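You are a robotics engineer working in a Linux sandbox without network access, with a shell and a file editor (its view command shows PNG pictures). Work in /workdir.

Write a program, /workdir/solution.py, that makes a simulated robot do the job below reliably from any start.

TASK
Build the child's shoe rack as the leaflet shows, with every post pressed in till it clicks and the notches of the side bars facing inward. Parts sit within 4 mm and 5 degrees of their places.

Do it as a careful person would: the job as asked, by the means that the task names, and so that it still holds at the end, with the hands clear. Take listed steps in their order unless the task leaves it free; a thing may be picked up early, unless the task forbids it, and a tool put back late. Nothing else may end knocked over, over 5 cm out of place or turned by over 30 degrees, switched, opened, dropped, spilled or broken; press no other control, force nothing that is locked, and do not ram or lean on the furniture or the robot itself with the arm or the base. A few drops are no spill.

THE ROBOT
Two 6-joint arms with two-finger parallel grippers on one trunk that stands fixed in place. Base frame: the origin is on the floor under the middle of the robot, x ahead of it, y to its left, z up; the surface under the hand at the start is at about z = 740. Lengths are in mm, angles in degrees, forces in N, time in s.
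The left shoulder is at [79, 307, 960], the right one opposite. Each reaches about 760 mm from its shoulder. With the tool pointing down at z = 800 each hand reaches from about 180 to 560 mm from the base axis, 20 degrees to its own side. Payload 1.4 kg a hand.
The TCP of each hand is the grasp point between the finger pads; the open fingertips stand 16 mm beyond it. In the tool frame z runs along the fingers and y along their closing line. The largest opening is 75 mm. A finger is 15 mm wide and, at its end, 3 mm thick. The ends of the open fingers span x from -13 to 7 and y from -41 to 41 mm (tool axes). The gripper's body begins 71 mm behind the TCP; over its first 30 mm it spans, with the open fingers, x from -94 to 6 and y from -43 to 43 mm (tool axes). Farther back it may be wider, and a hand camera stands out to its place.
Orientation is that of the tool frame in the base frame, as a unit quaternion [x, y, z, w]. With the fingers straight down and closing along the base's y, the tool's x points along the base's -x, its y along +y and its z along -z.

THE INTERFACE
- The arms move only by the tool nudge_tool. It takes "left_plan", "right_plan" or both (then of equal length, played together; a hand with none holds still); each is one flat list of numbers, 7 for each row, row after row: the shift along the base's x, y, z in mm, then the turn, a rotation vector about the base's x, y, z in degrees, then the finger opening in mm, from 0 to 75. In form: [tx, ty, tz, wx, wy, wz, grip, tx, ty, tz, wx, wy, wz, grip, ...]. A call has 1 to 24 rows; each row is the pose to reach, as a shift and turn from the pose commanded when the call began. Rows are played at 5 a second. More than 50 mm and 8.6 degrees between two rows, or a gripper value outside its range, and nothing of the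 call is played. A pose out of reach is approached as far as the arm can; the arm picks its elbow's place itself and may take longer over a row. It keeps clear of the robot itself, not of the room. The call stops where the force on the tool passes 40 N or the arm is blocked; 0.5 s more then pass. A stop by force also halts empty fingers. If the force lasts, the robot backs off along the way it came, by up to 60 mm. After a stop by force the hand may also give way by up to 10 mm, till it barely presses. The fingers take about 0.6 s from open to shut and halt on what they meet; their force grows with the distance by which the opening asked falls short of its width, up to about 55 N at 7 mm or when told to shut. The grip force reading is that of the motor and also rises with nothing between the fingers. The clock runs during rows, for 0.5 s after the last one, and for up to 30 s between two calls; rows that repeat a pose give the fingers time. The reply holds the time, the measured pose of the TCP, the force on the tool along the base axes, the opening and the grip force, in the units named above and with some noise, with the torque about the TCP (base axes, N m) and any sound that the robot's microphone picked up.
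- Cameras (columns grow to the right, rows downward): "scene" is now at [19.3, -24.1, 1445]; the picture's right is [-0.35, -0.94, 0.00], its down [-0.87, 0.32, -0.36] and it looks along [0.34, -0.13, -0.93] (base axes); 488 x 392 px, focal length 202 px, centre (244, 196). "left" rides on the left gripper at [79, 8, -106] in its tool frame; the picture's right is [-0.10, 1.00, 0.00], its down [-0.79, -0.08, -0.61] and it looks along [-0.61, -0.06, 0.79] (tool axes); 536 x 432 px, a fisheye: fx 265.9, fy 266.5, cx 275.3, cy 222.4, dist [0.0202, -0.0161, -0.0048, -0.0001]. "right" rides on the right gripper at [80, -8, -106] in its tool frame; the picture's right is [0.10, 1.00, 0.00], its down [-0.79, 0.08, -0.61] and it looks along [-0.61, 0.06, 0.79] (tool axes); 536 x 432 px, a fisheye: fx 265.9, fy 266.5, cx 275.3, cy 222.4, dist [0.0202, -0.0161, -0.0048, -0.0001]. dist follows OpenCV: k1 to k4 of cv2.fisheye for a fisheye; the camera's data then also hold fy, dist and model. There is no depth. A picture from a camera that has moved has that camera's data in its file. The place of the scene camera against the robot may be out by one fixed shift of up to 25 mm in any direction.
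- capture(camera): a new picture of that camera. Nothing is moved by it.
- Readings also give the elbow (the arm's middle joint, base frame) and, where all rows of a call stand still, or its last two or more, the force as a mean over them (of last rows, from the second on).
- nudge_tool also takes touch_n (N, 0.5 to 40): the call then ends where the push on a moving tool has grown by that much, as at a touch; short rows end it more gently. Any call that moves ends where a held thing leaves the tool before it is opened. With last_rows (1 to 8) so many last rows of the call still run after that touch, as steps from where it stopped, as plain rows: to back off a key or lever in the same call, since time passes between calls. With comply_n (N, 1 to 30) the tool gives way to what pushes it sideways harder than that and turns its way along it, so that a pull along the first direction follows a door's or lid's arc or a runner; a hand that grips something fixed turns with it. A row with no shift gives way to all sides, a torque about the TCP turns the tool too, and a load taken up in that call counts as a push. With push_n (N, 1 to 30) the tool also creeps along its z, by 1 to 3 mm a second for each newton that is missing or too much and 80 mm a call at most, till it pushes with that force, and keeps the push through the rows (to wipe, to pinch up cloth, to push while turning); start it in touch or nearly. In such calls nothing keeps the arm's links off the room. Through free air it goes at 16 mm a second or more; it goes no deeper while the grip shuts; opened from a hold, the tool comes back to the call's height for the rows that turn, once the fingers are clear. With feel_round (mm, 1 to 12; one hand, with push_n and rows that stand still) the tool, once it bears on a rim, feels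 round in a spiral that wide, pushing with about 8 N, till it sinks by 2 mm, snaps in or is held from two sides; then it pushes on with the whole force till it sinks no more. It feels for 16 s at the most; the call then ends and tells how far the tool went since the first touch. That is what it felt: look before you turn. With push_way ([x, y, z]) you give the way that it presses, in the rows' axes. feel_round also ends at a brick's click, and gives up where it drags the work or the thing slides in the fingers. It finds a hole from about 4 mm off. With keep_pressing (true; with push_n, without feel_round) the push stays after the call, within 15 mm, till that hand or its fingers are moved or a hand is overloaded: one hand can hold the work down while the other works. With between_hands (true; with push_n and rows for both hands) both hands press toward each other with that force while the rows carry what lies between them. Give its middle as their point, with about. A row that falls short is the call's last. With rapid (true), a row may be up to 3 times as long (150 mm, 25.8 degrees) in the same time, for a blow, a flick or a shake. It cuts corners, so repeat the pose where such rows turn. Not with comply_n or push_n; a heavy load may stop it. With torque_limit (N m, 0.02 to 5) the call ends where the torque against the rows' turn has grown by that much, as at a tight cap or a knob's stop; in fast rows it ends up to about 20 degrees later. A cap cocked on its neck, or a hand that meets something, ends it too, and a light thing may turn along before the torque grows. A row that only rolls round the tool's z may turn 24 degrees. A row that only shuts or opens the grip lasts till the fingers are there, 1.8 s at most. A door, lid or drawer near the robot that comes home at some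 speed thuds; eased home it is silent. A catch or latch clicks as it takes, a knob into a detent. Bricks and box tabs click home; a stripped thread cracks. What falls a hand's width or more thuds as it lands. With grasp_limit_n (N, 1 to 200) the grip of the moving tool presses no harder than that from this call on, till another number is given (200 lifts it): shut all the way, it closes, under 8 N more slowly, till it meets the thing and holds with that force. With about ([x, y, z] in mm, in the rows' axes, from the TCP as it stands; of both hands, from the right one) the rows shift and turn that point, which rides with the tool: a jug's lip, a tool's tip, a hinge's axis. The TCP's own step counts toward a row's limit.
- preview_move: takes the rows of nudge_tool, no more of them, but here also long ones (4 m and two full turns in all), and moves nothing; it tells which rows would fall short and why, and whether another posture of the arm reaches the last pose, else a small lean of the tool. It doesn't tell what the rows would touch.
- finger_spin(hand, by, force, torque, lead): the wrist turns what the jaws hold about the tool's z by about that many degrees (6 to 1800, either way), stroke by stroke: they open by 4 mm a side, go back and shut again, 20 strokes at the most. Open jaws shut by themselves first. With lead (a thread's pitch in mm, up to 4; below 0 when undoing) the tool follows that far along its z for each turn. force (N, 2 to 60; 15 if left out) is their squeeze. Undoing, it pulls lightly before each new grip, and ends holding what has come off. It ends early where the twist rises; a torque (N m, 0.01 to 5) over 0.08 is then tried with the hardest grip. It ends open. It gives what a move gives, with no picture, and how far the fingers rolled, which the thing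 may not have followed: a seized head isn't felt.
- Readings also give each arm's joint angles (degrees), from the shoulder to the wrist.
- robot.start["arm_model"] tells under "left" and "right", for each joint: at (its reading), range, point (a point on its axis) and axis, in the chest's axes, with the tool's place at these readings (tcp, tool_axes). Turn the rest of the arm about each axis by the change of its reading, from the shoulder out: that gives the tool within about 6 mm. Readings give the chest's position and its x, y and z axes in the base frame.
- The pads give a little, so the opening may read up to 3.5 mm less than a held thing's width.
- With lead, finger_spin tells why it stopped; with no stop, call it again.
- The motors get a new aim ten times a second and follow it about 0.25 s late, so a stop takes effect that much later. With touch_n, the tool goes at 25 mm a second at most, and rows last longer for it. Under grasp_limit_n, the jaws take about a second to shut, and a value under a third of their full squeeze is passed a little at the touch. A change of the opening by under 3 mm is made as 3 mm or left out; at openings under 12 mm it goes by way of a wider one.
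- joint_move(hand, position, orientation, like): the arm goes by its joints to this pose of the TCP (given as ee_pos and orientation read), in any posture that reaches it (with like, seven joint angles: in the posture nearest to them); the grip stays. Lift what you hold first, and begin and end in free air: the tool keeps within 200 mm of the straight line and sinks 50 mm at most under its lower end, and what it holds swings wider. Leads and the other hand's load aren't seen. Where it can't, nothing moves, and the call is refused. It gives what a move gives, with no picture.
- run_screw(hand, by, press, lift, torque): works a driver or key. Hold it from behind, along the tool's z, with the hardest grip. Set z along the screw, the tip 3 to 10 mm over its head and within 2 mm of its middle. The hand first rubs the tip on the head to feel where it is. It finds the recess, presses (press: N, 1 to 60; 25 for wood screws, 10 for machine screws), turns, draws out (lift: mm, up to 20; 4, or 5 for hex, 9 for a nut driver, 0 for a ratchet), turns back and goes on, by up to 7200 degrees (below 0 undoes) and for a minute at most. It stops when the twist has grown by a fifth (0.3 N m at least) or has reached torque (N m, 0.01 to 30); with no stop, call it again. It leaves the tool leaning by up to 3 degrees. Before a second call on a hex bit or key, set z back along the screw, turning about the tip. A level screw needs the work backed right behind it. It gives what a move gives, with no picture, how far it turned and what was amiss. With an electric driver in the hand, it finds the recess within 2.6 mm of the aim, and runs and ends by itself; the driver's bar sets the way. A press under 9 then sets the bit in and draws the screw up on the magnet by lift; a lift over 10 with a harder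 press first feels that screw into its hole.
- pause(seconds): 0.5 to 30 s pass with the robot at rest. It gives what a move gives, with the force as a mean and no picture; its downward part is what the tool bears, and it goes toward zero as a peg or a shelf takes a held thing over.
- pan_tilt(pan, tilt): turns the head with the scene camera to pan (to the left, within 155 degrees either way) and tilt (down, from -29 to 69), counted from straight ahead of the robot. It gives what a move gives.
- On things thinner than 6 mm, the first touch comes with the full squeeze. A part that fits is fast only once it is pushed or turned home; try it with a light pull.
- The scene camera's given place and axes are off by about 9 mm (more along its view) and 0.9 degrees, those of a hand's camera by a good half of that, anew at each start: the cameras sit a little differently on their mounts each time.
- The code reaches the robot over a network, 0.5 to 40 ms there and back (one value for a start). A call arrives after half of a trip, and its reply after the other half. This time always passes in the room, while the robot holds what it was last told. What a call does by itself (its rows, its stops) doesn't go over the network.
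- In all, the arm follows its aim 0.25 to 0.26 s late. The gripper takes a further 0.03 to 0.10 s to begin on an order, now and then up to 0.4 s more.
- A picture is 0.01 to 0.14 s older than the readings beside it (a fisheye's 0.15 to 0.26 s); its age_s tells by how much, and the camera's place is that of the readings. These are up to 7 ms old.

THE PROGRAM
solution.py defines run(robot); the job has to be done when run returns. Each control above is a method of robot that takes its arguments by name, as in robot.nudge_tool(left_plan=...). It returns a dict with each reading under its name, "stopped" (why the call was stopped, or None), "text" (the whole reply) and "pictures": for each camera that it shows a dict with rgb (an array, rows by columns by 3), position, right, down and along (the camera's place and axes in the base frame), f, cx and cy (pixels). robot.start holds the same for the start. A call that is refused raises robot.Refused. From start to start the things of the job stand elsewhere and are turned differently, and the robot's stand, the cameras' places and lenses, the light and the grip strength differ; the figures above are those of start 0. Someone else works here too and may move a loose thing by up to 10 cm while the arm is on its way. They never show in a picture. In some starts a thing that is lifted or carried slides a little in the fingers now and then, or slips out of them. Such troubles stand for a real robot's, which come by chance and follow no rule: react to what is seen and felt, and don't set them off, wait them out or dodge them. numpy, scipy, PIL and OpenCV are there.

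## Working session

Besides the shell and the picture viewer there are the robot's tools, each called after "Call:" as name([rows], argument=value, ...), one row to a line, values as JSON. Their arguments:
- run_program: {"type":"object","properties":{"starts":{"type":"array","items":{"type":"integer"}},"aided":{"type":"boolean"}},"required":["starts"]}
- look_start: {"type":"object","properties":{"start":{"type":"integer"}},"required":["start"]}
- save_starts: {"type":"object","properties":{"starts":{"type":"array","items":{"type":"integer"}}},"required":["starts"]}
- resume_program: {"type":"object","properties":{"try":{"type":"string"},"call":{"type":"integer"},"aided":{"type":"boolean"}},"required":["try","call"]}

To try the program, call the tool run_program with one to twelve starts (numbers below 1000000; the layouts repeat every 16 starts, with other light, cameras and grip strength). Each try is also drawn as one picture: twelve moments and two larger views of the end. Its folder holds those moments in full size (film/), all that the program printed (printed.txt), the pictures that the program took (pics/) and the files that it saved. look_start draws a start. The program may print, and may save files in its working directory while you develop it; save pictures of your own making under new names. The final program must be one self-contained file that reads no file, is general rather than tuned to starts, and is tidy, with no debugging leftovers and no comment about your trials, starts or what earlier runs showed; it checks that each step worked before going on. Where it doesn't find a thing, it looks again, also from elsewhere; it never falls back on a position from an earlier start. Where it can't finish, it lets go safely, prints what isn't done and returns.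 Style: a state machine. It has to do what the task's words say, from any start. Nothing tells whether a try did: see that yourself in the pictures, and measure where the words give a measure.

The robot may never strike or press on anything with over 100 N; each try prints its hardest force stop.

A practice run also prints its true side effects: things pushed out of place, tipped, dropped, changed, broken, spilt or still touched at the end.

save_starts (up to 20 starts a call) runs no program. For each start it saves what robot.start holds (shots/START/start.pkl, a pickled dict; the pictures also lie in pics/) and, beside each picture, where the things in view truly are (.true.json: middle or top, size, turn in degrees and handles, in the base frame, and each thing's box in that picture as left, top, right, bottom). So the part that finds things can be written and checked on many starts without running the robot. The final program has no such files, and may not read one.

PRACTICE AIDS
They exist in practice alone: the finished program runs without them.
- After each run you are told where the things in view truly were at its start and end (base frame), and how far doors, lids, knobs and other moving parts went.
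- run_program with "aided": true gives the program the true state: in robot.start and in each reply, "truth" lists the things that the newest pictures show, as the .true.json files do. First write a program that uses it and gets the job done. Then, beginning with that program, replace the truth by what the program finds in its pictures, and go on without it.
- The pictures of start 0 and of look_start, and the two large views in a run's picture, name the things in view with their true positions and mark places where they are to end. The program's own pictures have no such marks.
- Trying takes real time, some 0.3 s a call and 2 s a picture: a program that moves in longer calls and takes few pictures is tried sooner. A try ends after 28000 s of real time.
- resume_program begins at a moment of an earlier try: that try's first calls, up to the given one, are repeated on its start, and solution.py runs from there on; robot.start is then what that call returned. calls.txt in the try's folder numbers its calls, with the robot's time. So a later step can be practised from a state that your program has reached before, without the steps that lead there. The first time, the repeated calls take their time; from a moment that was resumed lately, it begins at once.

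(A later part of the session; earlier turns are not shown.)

```bash
cd /workdir/dev; cat > e11.py <<'E'
from ed import sub
sub('src/a_geometry.py',
'''    def margin(self, q):
        """Distance to the nearest end of a joint's range, in degrees; a straight elbow counts as one."""
        limits = self.limits.copy()
        limits[2, 0] = 22 * DEG
''','''    def margin(self, q, elbow=22):
        """Distance to the nearest end of a joint's range, in degrees; the elbow is to stay bent by the given angle."""
        limits = self.limits.copy()
        limits[2, 0] = elbow * DEG
''')
sub('src/c_belief.py',
'''            self.P[drift, drift] += (1 - keep ** 2) * self.DRIFT ** 2 + (0.04 * DEG * (lean - self.lean[hand])) ** 2
''','''            self.P[drift, drift] += (1.02 - keep ** 2) * self.DRIFT ** 2 + (0.04 * DEG * (lean - self.lean[hand])) ** 2
''')
sub('src/d_sight.py',
'''    def surroundings(self, name, camera=None, thing=None):
        """The arms and the other things that may stand in the way, in the camera's axes."""
        back = inv(self.belief.camera(name) if camera is None else camera)
        gone = self.belief.group(thing) if thing and thing.misses > 1 else [thing]
        things = [(t.kind, back @ self.belief.where(t)) for t in self.belief.known() if t not in gone]
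''','''    def surroundings(self, name, but=(), camera=None):
        """The arms and the things that may stand in the way, in the camera's axes."""
        back = inv(self.belief.camera(name) if camera is None else camera)
        things = [(t.kind, back @ self.belief.where(t)) for t in self.belief.known() if t not in but]
''',
('        fit = self.fit(view, thing.kind, X, doubt, self.surroundings(view.name, thing=thing), not own)','            belief.observe_thing(view.name, thing, fit)'),
'''        fit = self.fit(view, thing.kind, X, doubt, self.surroundings(view.name, [thing]), not own)
        if fit and fit.share > self.least_share(thing):
''',
'''        elif fit and fit.count > (90 if thing.kind is SHELF else 25) and fit.share < 0.35:
            thing.misses += 1
        return fit
''','''        elif fit and fit.count > (90 if thing.kind is SHELF else 25) and (fit.share < 0.35 or thing.misses):
            thing.misses += 1
        return fit

    @staticmethod
    def least_share(thing):
        """How much of its outline a thing has to show. A shelf that is off by one slat still shows over half of it."""
        return max(0.5, 0.78 - 0.02 * thing.misses) if thing.kind is SHELF and thing.misses else 0.5
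''',
'*self.surroundings(view.name, thing=bar))]','*self.surroundings(view.name, [bar]))]',
'''    def bare(self, view, thing=None):
        """Mask of the pixels that no known thing and no arm accounts for."""
        mask, (things, arms) = view.open.copy(), self.surroundings(view.name, thing=thing)
''','''    def bare(self, view, thing):
        """Mask of the pixels that no other thing and no arm accounts for."""
        mask, (things, arms) = view.open.copy(), self.surroundings(view.name, self.belief.group(thing))
''',
'''    def candidates(self, view, kind, depths, thing=None):
        """Places and headings on the table at which a blob of the kind's colour and size lies, the clearest first."""
        cell = 2.5 if kind.round else 4.0
''','''    def candidates(self, view, thing, depths):
        """Places and headings on the table at which a blob of the thing's colour and size lies, the clearest first."""
        kind = thing.kind
        cell = 2.5 if kind.round else 4.0
''',
'''        back, surroundings = inv(belief.camera(view.name)), self.surroundings(view.name, thing=thing)
        frame = at(x, y, TABLE) @ turn("z", angle)
''','''        back, frame = inv(belief.camera(view.name)), at(x, y, TABLE) @ turn("z", angle)
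        others, arms = self.surroundings(view.name, belief.group(thing))
        riders = [(rider.kind, back @ frame @ inv(thing.pose) @ rider.pose) for rider in belief.group(thing)[1:]]
        surroundings = others + riders, arms
''',
'''            places = self.candidates(view, kind, depths, missing[0]) if missing else []
            finds = [self.locate(view, missing[0], *place) for place in places]
            least = 0.65 if kind.width else 0.5
''','''            if not missing:
                continue
            finds = [self.locate(view, missing[0], *place) for place in self.candidates(view, missing[0], depths)]
            least = 0.65 if kind.width else self.least_share(missing[0])
''',
'self.surroundings(view.name, thing=part))','self.surroundings(view.name, [part]))')
sub('src/f_arm.py',
'''        self.aim = rows[-1]
        self.P[:6, :6] += spread(0.35, 0.08)
        self.clicks +=''','''        self.aim = rows[-1]
        self.P[:6, :6] += spread(0.35, 0.08)
        self.heed(reply)

    def wait(self):
        """Both arms go on creeping for a moment after a move, and a picture is older than its readings."""
        self.heed(self.robot.pause(seconds=0.5))

    def heed(self, reply):
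        self.clicks +=''',
('    def withdraw(self, way, length):','    def press(self'),'''    def withdraw(self, way, length):
        """Backs off in a straight line, as far as the arm reaches; once more if it has stayed well short."""
        start, lengths = self.belief.tool(self.hand), np.linspace(0, length, 7)
        reached = self.kin.margin(self.kin.inverse(np.array([shifted(start, d * way) for d in lengths])), 9) > 0
        length = lengths[np.cumprod(reached).sum() - 1] * reached[0]
        for _ in range(2):
            left = length - between(start, self.belief.tool(self.hand))[:3] @ way
            if left > 10:
                self.glide(shifted(start, length * way), way, left, 12, 0.3)

    def shove(self, T):
        """Makes for T, and leans on whatever holds the hand back."""
        first, last, _ = self.legs([self.kin.inverse(T)])
        self.play([*np.linspace(first, last, 4), last])

''')
sub('src/g_plan.py',
('    def lookout(self','        belief, kin, count'),'''    def lookout(self, hand, points, distance, across=None, unlike=(), avoid=None, part=None):
        """A pose from which the hand's camera has the points in plain view, if possible along a given line.

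        It keeps off grazing views, which glare; and near the points, the outline of a given part is to stand out.
        """
''',
'''        score -= sum(1.5 * np.exp(''','''        score -= (np.maximum(unit(rays)[:, 2] + 0.35, 0) / 0.22) ** 2
        score -= sum(1.5 * np.exp(''',
'''            shown[i] &= self.sight.unhidden(P[i] * 0.95, P[i] * 0.95, None, *self.sight.surroundings(hand, cameras[i]))
''','''            surroundings = self.sight.surroundings(hand, [part], cameras[i])
            shown[i] &= self.sight.unhidden(P[i] * 0.95, P[i] * 0.95, None, *surroundings)
            if part:
                X = belief.where(part)
                outline = self.sight.outline(self.fields[hand], part.kind, inv(cameras[i]) @ X, surroundings)[0]
                outline = outline[norm(apply(X, outline)[:, None] - points).min(1) < 40]
                ends = part.kind.round * np.sum(np.abs(outline[:, 2]) >= part.kind.length / 2)
                score[i] += 3 * np.tanh(len(outline) / 25) + 2 * np.tanh(ends / 3)
''')
sub('src/h_job.py',
'FORCES, BAR_FORCES = (16, 20, 24, 28), (10,)\n','FORCES, BAR_FORCES = (16, 20, 24, 28), (10,)\nRAIL_ENTRY = at(6.5 - RAIL.length / 2, 0, 3) @ turn("y", -3) @ at(RAIL.length / 2)\n',
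'''        self.zones, self.searches, self.inspections = {}, 0, 0
''','''        self.zones, self.reviews, self.searches, self.inspections = {}, [], 0, 0
''',
'''                    self.planner.shun(self.move, 6 if isinstance(trouble, NoWay) else 1)
''','''                    self.planner.shun(self.move, 6 if isinstance(trouble, NoWay) else 1)
                if state in ("fit", "secure", "press") and not isinstance(trouble, NoWay):
                    self.belief.shelf.misses = max(self.belief.shelf.misses, 1)
''',
'''        belief = self.belief
        view = self.sight.view(hand, self.robot''','''        belief = self.belief
        self.arms[hand].wait()
        view = self.sight.view(hand, self.robot''',
'''        if thing.hand:
            frame, doubt = self.belief.tool(thing.hand), spread([3, 0.2, 3], [0.3, 3, 0.3])
        else:
''','''        if thing.hand:
            frame, doubt = self.belief.tool(thing.hand), spread([3, 0.2, 3], [0.3, 3, 0.3])
            doubt += carried(spread([0, 0, 4], 0), np.eye(4), frame)
        else:
''',
'self.look_at(hand, points, 210, across=across, **wishes)','self.look_at(hand, points, 210, across=across, part=part, **wishes)',
'''            return "survey"
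        if any(self.belief.held''','''            return "survey"
        if self.belief.shelf.misses:
            return "review"
        if any(self.belief.held''',
'''    def search(self):''','''    def review(self):
        """Looks at the shelf from above, where it may have been pushed."""
        shelf = self.belief.shelf
        free = [hand for hand in HANDS if not self.belief.held(hand)]
        hand = free[len(self.reviews) % len(free)]
        self.unsettle(shelf, 2)
        points = apply(shelf.pose, [(1.2 * x, 1.5 * y, 20) for x, y in SOCKETS + [(0, 0)]])
        self.look_at(hand, points, 350, unlike=self.reviews[-4:])
        self.reviews.append(self.belief.camera(hand)[:3, 3])
        if shelf.misses:
            raise Trouble("the shelf is not where it was")
        return "choose"

    def search(self):''',
('    def fit(self):','    def hover('),'''    def fit(self):
        """Lines the held part up over its seat by both cameras, and lowers it in.

        A rail goes in with one end first, slides on till that end touches the back of its notch, and is then levelled.
        """
        belief, move, seat, part = self.belief, self.move, self.seat, self.move.part
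        arm, watcher, eyes = self.arms[move.hand], OTHER[move.hand], []
        entry = seat.pose @ turn("y", -90) @ RAIL_ENTRY @ turn("y", 90) if part.kind is RAIL else seat.pose

        def goal(place, shift):
            return moved_with(part.kind, move.tool @ part.pose, belief.shelf.pose @ at(*shift) @ place, move.tool)

        claim = self.claim(move.hand, goal(seat.pose, 0 * UP), {POST: FORCES[-1], RAIL: 4}.get(part.kind, BAR_FORCES[-1]))
        self.reach(move.hand, goal(entry, [0, 40 * (part.kind is RAIL), seat.depth + 28]), way=-UP, claim=claim)
        self.unsettle(part)
        self.unsettle(belief.shelf, 0.5)
        self.look(move.hand)
        for _ in range(3):
            seen = part.seen
            self.watch(watcher, part, belief.shelf.pose @ seat.pose, unlike=eyes, avoid=claim)
            eyes.append(belief.camera(watcher)[:3, 3])
            if part.seen > seen and self.unsure(part) < (2.5 if part.kind is RAIL else 1.3) and self.unsure(part, [2]) < 3:
                break
        if self.unsure(part) > (4 if part.kind is RAIL else 2.5) or belief.shelf.misses:
            raise Trouble(f"the {part.kind.name} and its seat are not seen well enough")
        T = goal(seat.pose, 0 * UP)
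        if norm(between(move.tool, T)[:3]) > 25 or np.isinf(self.planner.rate(move.hand, T[None], move.opening, "fit", part)[0]):
            raise Trouble(f"the {part.kind.name} or the shelf has moved")
        gap = seat.depth + 5 + min(2 * self.unsure(part, [2]), 10)
        self.hover(arm, goal(entry, gap * UP), belief.shelf.pose @ entry)
        self.unsettle(part, 0.3)
        self.look(watcher)
        self.hover(arm, goal(entry, gap * UP), belief.shelf.pose @ entry, 1.0)
        arm.take_clicks()
        arm.glide(goal(entry, -0.5 * UP), -UP, gap, 4.5)
        if part.kind is RAIL:
            arm.shove(goal(entry, [-14, 0, 0]))
            arm.shove(goal(seat.pose, [-5, 0, -2]))
        if not arm.clicks and not self.is_in(part, part.kind in BARS):
            raise Trouble(f"the {part.kind.name} doesn't go in")
        return "secure"

''',
'''            if self.off_centre(self.belief.held(arm.hand), place) < good:
''','''            part = self.belief.held(arm.hand)
            if norm(self.misfit(part, place)[:, :2]).max() < good * (2 if part.kind is RAIL else 1):
''',
('    def off_centre(','    def unsure('),'',
('    def is_in(self','    def lies_in('),'''    def is_in(self, part, by_sight):
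        """Whether the held part has sunk into its seat; it may have tipped or missed, which only a picture tells."""
        belief = self.belief
        if by_sight:
            belief.jolt(part.hand)
            self.unsettle(part, 0.6)
            self.unsettle(belief.shelf, 0.5)
            self.look(OTHER[part.hand])
            belief.jolt(part.hand)
        misfit = self.misfit(part, belief.shelf.pose @ self.seat.pose)
        return norm(misfit).max() < 7.5 and not belief.shelf.misses if by_sight else abs(misfit[:, 2].mean()) < 7

    def secure(self):
        """The part is in its seat: it is pressed home, and the hand lets go."""
        belief, move, seat, part = self.belief, self.move, self.seat, self.move.part
        if part.kind is not RAIL:
            self.push_home(move.hand)
        if part.kind is POST and not seat.clicks and not self.is_in(part, True):
            seat.empty()
            raise Trouble("the post has missed its socket")
        belief.put(part, belief.shelf.pose @ seat.pose, SEATED, belief.shelf)
        seat.part, part.built, part.side = part, True, 9
        self.planner.shunned.clear()
        self.let_go(move, -UP)
        self.unsettle(belief.shelf, 1 if part.kind is RAIL else 0.5)
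        if part.kind is not POST and not self.lies_in(seat):
            raise Trouble(f"the {part.kind.name} has not sunk into its place")
        return "choose"

''',
'+ [-2, 8]','+ [-8, 8]')
E
python e11.py; cd ..; grep -n "thing=\|surroundings(" src/*.py dev/trace.py dev/common.py dev/fake.py | cut -c1-170
```

```text
src/d_sight.py:153:    def surroundings(self, name, but=(), camera=None):
src/d_sight.py:262:        fit = self.fit(view, thing.kind, X, doubt, self.surroundings(view.name, [thing]), not own)
src/d_sight.py:291:        P = P[self.unhidden(P, P, None, *self.surroundings(view.name, [bar]))]
src/d_sight.py:315:        mask, (things, arms) = view.open.copy(), self.surroundings(view.name, self.belief.group(thing))
src/d_sight.py:351:        others, arms = self.surroundings(view.name, belief.group(thing))
src/d_sight.py:413:        fit = self.fit(view, part.kind, X, spread(1, 0.3), self.surroundings(view.name, [part]))
src/g_plan.py:278:            surroundings = self.sight.surroundings(hand, [part], cameras[i])
dev/trace.py:25:        X = inv(b.camera(view.name)) @ b.where(t); P, o = sight.outline(view, t.kind, X, sight.surroundings(view.name, thing=t))
dev/common.py:11:        X=inv(b.camera(view.name))@b.where(t); P,o=sight.outline(view,t.kind,X,sight.surroundings(view.name,thing=t))
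dev/fake.py:48:        X=inv(b.camera(view.name))@b.where(t); P,o=job.sight.outline(view,t.kind,X,job.sight.surroundings(view.name,thing=t))
```

```bash
cd /workdir; wc -l src/*.py; cat mk.sh; cat dev/trace.py; cat dev/common.py
```

```text
   230 src/a_geometry.py
   260 src/b_shapes.py
   206 src/c_belief.py
   487 src/d_sight.py
   145 src/e_room.py
   217 src/f_arm.py
   286 src/g_plan.py
   601 src/h_job.py
  2432 total
#!/bin/bash
# usage: mk.sh [snapshot to resume from]
cd /workdir
echo "RESUME = '$1'; STATES = 'survey choose search pick carry hand_over set_down fit secure press inspect recover finish'.split()" > dev/conf.py
python build.py solution.py dev/snap.py dev/conf.py dev/trace.py $2
np.set_printoptions(precision=1, suppress=True, linewidth=200)
NAMES = {'rail holder': HOLDER, 'bottom shelf': SHELF, 'rack post': POST, 'rack rail': RAIL, 'middle side bar': MIDDLE_BAR, 'top side bar': TOP_BAR}
LOG = open('trace.txt', 'w', buffering=1)
def log(*a): print(*a, file=LOG)
TIMES = collections.Counter()
class Proxy:
    def __init__(s, robot): s.robot, s.start, s.Refused, s.n, s.last, s.truth = robot, robot.start, robot.Refused, 0, None, None
    def __getattr__(s, name):
        def call(**kw):
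            s.n += 1; t0 = time.time()
            r = getattr(s.robot, name)(**kw); TIMES[name] += time.time() - t0; TIMES[name + ' n'] += 1
            if r.get('truth'): s.truth = r['truth']
            if name == 'capture': s.last = r
            elif name == 'preview_move':
                if 'every row' not in r['text']: log('      PREVIEW', r['text'])
            else:
                ex = [l for l in r['text'].split('\n') if not l.startswith(('left_', 'right_', 'chest', 'head', 't:', 'truth')) and 'joints allow' not in l]
                h = next((h for h in HANDS if h + '_plan' in kw), None)
                if h: log('      #%d t=%.0f' % (s.n, r['t']), h, len(kw[h + '_plan']) // 7, 'rows', np.array(r[h + '_ee_pos']), 'F', np.array(r[h + '_contact_force']), 'w', r[h + '_grip_width'], ' | '.join(ex)[:400])
            return r
        return call
def overlay(sight, view, fits, s=1.5):
    b = sight.belief; img = cv2.resize((255 * (view.rgb / 255) ** .8)[:, :, ::-1].astype(np.uint8), None, fx=s, fy=s, interpolation=cv2.INTER_CUBIC)
    for t in b.known():
        X = inv(b.camera(view.name)) @ b.where(t); P, o = sight.outline(view, t.kind, X, sight.surroundings(view.name, thing=t))
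        for u in (view.pixels(apply(X, P)) + .5) * s - .5: cv2.circle(img, tuple(np.round(u * 16).astype(int)), 10, (255, 0, 255), -1, cv2.LINE_AA, 4)
        if t.kind in BARS:
            u = (view.pixels(apply(X, [[0, 0, 34], [22, 0, 34]])) * s).astype(int); cv2.line(img, tuple(u[0]), tuple(u[1]), (0, 255, 255), 1)
        if fits.get(t) and len(P):
            u = (view.pixels(apply(X, P.mean(0))) * s).astype(int); cv2.putText(img, '%d' % (100 * fits[t].share), tuple(u), 0, .45, (0, 255, 0), 1)
    return img
def truth_errors(job):
    b, out = job.belief, []
    def mid(t): return apply(b.where(t), t.kind.shape.ball[:3] * (t.kind is not SHELF) + [0, 0, 13 * (t.kind is SHELF)])
    for t in [b.shelf] + ([job.move.part] if job.move else []) + ([b.things[2]] if job.seat.kind is RAIL else []):
        c = [np.array(x['centre']) for x in job.robot.truth or [] if NAMES.get(x['name']) is t.kind]
        if t.pose is not None and c: d = min((mid(t) - x for x in c), key=norm); out.append(f'{t.kind.name} {d}')
    return '; '.join(out)
FITS = {}
_follow, _look, _press, _hover = Sight.follow, Job.look, Arm.press, Job.hover
def follow(s, view, t):
    FITS[t] = f = _follow(s, view, t); return f
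def look(s, hand):
    n = s.robot.n + 1; FITS.clear(); dump_obj(s, f'snaps/look{n:03d}.pkl'); t0 = time.process_time()
    v = _look(s, hand); b = s.belief
    log(f'    look #{n} {hand} {time.process_time() - t0:.1f}s known {len(b.known())}', ' '.join(f'{t.kind.name[:2]}{b.things.index(t)}:{f.share * 100:.0f}/{f.count}' for t, f in FITS.items() if f), '|', truth_errors(s))
    p = s.move and s.move.part
    if p and p.hand and s.move.action == 'fit': log('       misfit', s.misfit(p, b.shelf.pose @ s.seat.pose).ravel(), 'unsure %.2f' % s.unsure(p))
    if s.robot.truth: pickle.dump(s.robot.truth, open(f'snaps/truth{n:03d}.pkl', 'wb'))
    if p and p.built: log('       seat misfit', s.misfit(p, b.shelf.pose @ s.seat.pose).ravel(), 'unsure z %.2f' % s.unsure(p, [2]))
    cv2.imwrite(f'over/{n:03d}.jpg', overlay(s.sight, v, FITS)); return v
def press(s, q, point, force): log('     press', force); _press(s, q, point, force)
def hover(s, arm, T, place, good=0.0):
    _hover(s, arm, T, place, good); log('       hovered', s.misfit(s.belief.held(arm.hand), place).ravel())
Sight.follow, Job.look, Arm.press, Job.hover = follow, look, press, hover
def wrap(name, f):
    def state(s):
        m = s.move
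        if name not in ('recover',) or True: dump_obj(s, f'snaps/state{s.robot.n:03d}_{name}.pkl')
        log(f'#{s.robot.n} {name}: {s.seat.name}', (m.hand, round(float(m.cost), 1), m.tool[:3, 3], m.tool[:3, 2]) if m and name in ('pick', 'fit', 'hand_over', 'set_down') else '')
        try: return f(s)
        except Trouble as t: log('  TROUBLE', t); raise
    setattr(Job, name, state)
for _n in STATES: wrap(_n, getattr(Job, _n))
def run(robot):
    os.makedirs('snaps', exist_ok=True); os.makedirs('over', exist_ok=True); robot = Proxy(robot); t0 = time.time()
    if RESUME:
        job = load_obj(RESUME, robot); name = os.path.basename(RESUME); robot.n = int(name[5:8])
        st = pickle.load(open('/workdir/shots/0/start.pkl', 'rb')); job.planner.fields = Planner(job.belief, job.room, job.sight, st).fields
        job.run(name[9:-4])
    else: Job(robot).run()
    print('calls', robot.n, 'real', round(time.time() - t0), {k: round(v) for k, v in TIMES.items()})
import sys,pickle,subprocess,importlib,time,json,os
sys.path[:0]=['/workdir','/workdir/dev']
subprocess.run([sys.executable,'/workdir/build.py','/workdir/dev/lib.py','/workdir/dev/snap.py'],check=True)
from lib import *
import lib
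from mont import mont
np.set_printoptions(precision=2,suppress=True,linewidth=200)
def overlay(sight,view,things=None,s=2,fits=None):
    b=sight.belief; img=cv2.resize((255*(view.rgb/255)**.8)[:,:,::-1].astype(np.uint8),None,fx=s,fy=s,interpolation=cv2.INTER_CUBIC)
    for t in things or b.known():
        X=inv(b.camera(view.name))@b.where(t); P,o=sight.outline(view,t.kind,X,sight.surroundings(view.name,thing=t))
        for u in (view.pixels(apply(X,P))+.5)*s-.5: cv2.circle(img,tuple(np.round(u*16).astype(int)),14,(255,0,255),-1,cv2.LINE_AA,4)
        if t.kind in BARS:
            u=(view.pixels(apply(X,[[0,0,34],[22,0,34]]))*s).astype(int); cv2.line(img,tuple(u[0]),tuple(u[1]),(0,255,255),2)
        if fits and fits.get(t):
            u=(view.pixels(apply(X,P.mean(0) if len(P) else np.zeros(3)))*s).astype(int); cv2.putText(img,'%d'%(100*fits[t].share),tuple(u),0,.5,(0,255,0),1)
    return img
NAMES={'bottom shelf':SHELF,'rack post':POST,'rack rail':RAIL,'middle side bar':MIDDLE_BAR,'top side bar':TOP_BAR}
def errors(b,truth):
    out=[]
    for tr in truth:
        k=NAMES.get(tr['name']); c=[t for t in b.known() if t.kind is k]
        if k is None: continue
        if not c: out.append((tr['name'],None,None)); continue
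        d=[apply(b.where(t),k.shape.ball[:3]*(k is not SHELF)+[0,0,13*(k is SHELF)])-tr['centre'] for t in c]; i=np.argmin(norm(np.array(d)))
        out.append((tr['name'],d[i],c[i]))
    return out
import glob
def snap(run,n,kind='look'):
    f=glob.glob(f'/workdir/runs/{run:03d}_*/snaps/{kind}{n:03d}*.pkl') if kind=='look' else glob.glob(f'/workdir/runs/{run:03d}_*/snaps/state{n:03d}_{kind}.pkl')
    job=load_obj(f[0]); st=pickle.load(open('/workdir/shots/0/start.pkl','rb')); job.planner.fields=Planner(job.belief,job.room,job.sight,st).fields
    job.folder=os.path.dirname(os.path.dirname(f[0])); return job
def picture(folder,n):
    looks=sorted(glob.glob(f'{folder}/snaps/look*.pkl')); pics=sorted((f for f in glob.glob(f'{folder}/pics/*.png') if 'scene' not in f and '/000_' not in f),key=lambda f:int(os.path.basename(f).split('_')[0]))
    f=pics[len(pics)-len(looks)+looks.index(f'{folder}/snaps/look{n:03d}.pkl')]; p=json.load(open(f[:-4]+'.json')); p['rgb']=cv2.imread(f)[:,:,::-1]; return f[:-4].split('_')[-1],p
```

```bash
cd /workdir; cat dev/fake.py; cat dev/fk.sh dev/fs.sh 2>/dev/null; ls dev | head -100; ls
```

```text
from common import *
import traceback
LAY=pickle.load(open('/workdir/dev/layouts.pkl','rb'))
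class Fake:
    class Refused(Exception): pass
    def __init__(s,n):
        s.start=pickle.load(open(f'/workdir/shots/{n}/start.pkl','rb')); s.k={h:Kinematics(s.start,h) for h in HANDS}
        s.q={h:np.array(s.start[h+'_joint angles'])[JOINTS]*DEG for h in HANDS}; s.cmd={h:s.k[h].forward(s.q[h]) for h in HANDS}; s.w={h:75. for h in HANDS}; s.calls=s.pics=s.rows=0; s.pressing=False; s.worst=(99,); s.rng=np.random.default_rng(n)
    def preview_move(s,**kw): return {'text':'every row is in reach'}
    def capture(s,camera): s.pics+=1; return {'pictures':s.start['pictures']}
    def nudge_tool(s,**kw):
        (k,plan),=kw.items(); h=k[:-5]; rows=np.reshape(plan,(-1,7)); s.calls+=1; s.rows+=len(rows); kin=s.k[h]; arm=s.job.arms[h]; last=s.cmd[h]; b=s.job.belief
        assert len(rows)<=24 and np.isfinite(rows).all()
        noise=s.rng.normal(0,.35,3)
        for r in rows:
            T=pose(expm(r[3:6]*DEG)@s.cmd[h][:3,:3],s.cmd[h][:3,3]+r[:3]+noise); d=between(last,T); last=T
            assert norm(d[:3])<50 and norm(d[3:])<8.6*DEG,d
            a=kin.inverse(T)
            if kin.margin(a)<-0.5 and (np.isnan(a).any() or np.minimum(a-kin.limits[:,0],kin.limits[:,1]-a).min()<0): print('   ROW OUT OF REACH',s.job.state,h,a/DEG); a=np.nan_to_num(a,nan=0)+np.isnan(a)*s.q[h]
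            f=Arm.FRICTION+np.eye(6)[1]*.085*DEG*abs(kin.weight_torque(s.q[h])[1]); a=a-(arm.rest(s.q[h])-arm.middle-s.q[h])
            if not s.pressing: s.q[h]=np.clip(s.q[h],a-f,a+f)
            if s.job.room.low is not None and not s.pressing:
                m=s.job.move; ig=[m.part] if m and not m.part.hand==h else []
                c=s.job.room.clearance(h,s.q[h]+b.joint_error(h,s.q[h],arm.sides),s.w[h],None,ig)
                if c<s.worst[0]: s.worst=(round(float(c)),s.job.state,s.job.seat.name,h)
        s.cmd[h]=last; g=rows[-1,6]
        if g>0: s.w[h]=g
        elif s.w[h]>28:
            p=s.job.move.part; y=np.abs(s.k[h].forward(s.q[h])[:3,1]@b.where(p)[:3,:3]); s.w[h]=(p.kind.width if p.kind.round or y[0]>y[2] else 25)-3
        r={'text':'','stopped':None}
        for h in HANDS:
            T=s.k[h].forward(s.q[h]); q=np.zeros(7); q[JOINTS]=s.q[h]/DEG
            r.update({h+'_joint angles':q,h+'_ee_pos':T[:3,3],h+'_orientation':Rotation.from_matrix(T[:3,:3]).as_quat(),h+'_grip_width':s.w[h]})
        return r
def run(n,flip=0,verbose=False,prepare=None):
    L=LAY[n]; rb=Fake(n); job=rb.job=Job(rb); b=job.belief; t0=time.time(); log=[]
    def discover(view,depths):
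        if b.shelf.pose is None: b.put(b.shelf,L['shelf'],spread(1,.1))
        elif b.things[1].pose is None:
            for t,k in zip(b.things[1:3],('block','holder')):
                b.put(t,L[k],spread(1,.1)); kind,slots,d=STORES[t.kind]
                for p,x in zip(b.of(kind),slots[::-1]): b.put(p,t.pose@x,d,t)
            for p,x in zip(b.of(RAIL)[::-1],L['loose rails']): b.put(p,x,spread(1,.1))
            for kind,k in((MIDDLE_BAR,'middle'),(TOP_BAR,'top')):
                for i,(p,x) in enumerate(zip(b.of(kind),L[k])): b.put(p,x@turn('z',180*(flip>>i&1)),spread(1,.1))
            if prepare: prepare(job)
    def follow(view,t):
        X=inv(b.camera(view.name))@b.where(t); P,o=job.sight.outline(view,t.kind,X,job.sight.surroundings(view.name,thing=t))
        if len(P)<12: return
        uv,nn,mv=view.linearise(X,P,o); J=(nn[:,None]@mv)[:,0]; H=J.T@J*4*min(1,80/len(J)); H=np.linalg.inv(np.eye(6)+H@(spread([.9,.9,.3],.15) if t.kind is RAIL else spread(.2,.15)))@H
        b.observe_thing(view.name,t,Fit(X,H,np.zeros(6),1,len(P))); t.seen+=1
    job.sight.discover=discover; job.sight.follow=follow; job.sight.back_of_table=lambda v:L['wall'][[0,2]]; job.sight.find_fingers=lambda h,v:True
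    for a in job.arms.values():
        def press(q,p,f,a=a): rb.pressing=True; Arm.press(a,q,p,f); a.clicks+=1
        def relax(q,a=a): Arm.relax(a,q); rb.pressing=False
        a.press,a.relax=press,relax
    for name in 'survey choose search pick carry hand_over set_down fit secure press inspect recover finish'.split():
        def wrap(name=name,f=getattr(job,name)):
            job.state=name; t=time.time(); m=job.move
            if name in('pick','hand_over','set_down','fit'): log.append((m.part.kind.name[0].upper() if name=='pick' else '')+name[0]+m.hand[0]+('%.0f'%m.cost if name in('pick','fit') else ''))
            r=f()
            if verbose: print('  ',job.seat.name,name,'%.1fs'%(time.time()-t),rb.calls,rb.pics,job.move and (job.move.hand,round(job.move.cost,1),job.move.tool[:3,3],job.move.tool[:3,2]))
            return r
        setattr(job,name,wrap)
    try: job.run()
    except Exception: traceback.print_exc()
    print(f'L{n}',f'{time.time()-t0:.0f}s calls',rb.calls,'pics',rb.pics,'rows',rb.rows,'worst',rb.worst,' '.join(log),flush=True)
    return job
if __name__=='__main__':
    for a in sys.argv[2:]: run(int(a),int(sys.argv[1][0]),'v' in sys.argv[1])
#!/bin/bash
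# fk.sh flip  (background, both cores)
export OMP_NUM_THREADS=1
python fake.py $1 0 1 2 3 4 5 6 7 > f0.txt 2>&1 & sleep 2; python fake.py $1 8 9 10 11 12 13 14 15 > f1.txt 2>&1; wait; ./fs.sh
cat /workdir/dev/f0.txt /workdir/dev/f1.txt | uniq -c | sed -e 's/Not done: \([^,]*\),.*/Not done: \1/' -e 's/Ppl[0-4] fl[0-4] //g' -e 's/Ppr[0-4] fr[0-4] //g' -e 's/Rpr[0-4] fr[0-4] //g' | grep -v "is built"
Ts.pkl
__pycache__
base0.py
base1.py
cal4_left.pkl
cal4_right.pkl
common.py
conf.py
e1.py
e10.py
e11.py
e2.py
e3.py
e4.py
e5.py
e6.py
e7.py
e8.py
e9.py
ed.py
exp2.py
exp3.py
exp_settle.py
f0.txt
f1.txt
fake.py
fing.pkl
fk.sh
fs.sh
kin.py
layouts.pkl
layouts.py
lib.py
plot.py
shp0.py
snap.py
t1.py
t10.py
t11.py
t12.py
t13.py
t14.py
t15.py
t16.py
t17.py
t2.py
t20.py
t21.py
t22.py
t23.py
t24.py
t25.py
t26.py
t3.py
t30.py
t31.py
t32.py
t33.py
t34.py
t35.py
t36.py
t37.py
t38.py
t39.py
t4.py
t40.py
t41.py
t42.py
t43.py
t44.py
t45.py
t46.py
t47.py
t48.py
t5.py
t50.py
t51.py
t52.py
t53.py
t54.py
t55.py
t56.py
t57.py
t58.py
t59.py
t6.py
t7.py
t8.py
t9.py
trace.py
trk0.py
vis0.py
x.py
build.py
dev
mk.sh
mont.py
pics
runs
shots
solution.py
src
start0
v
```

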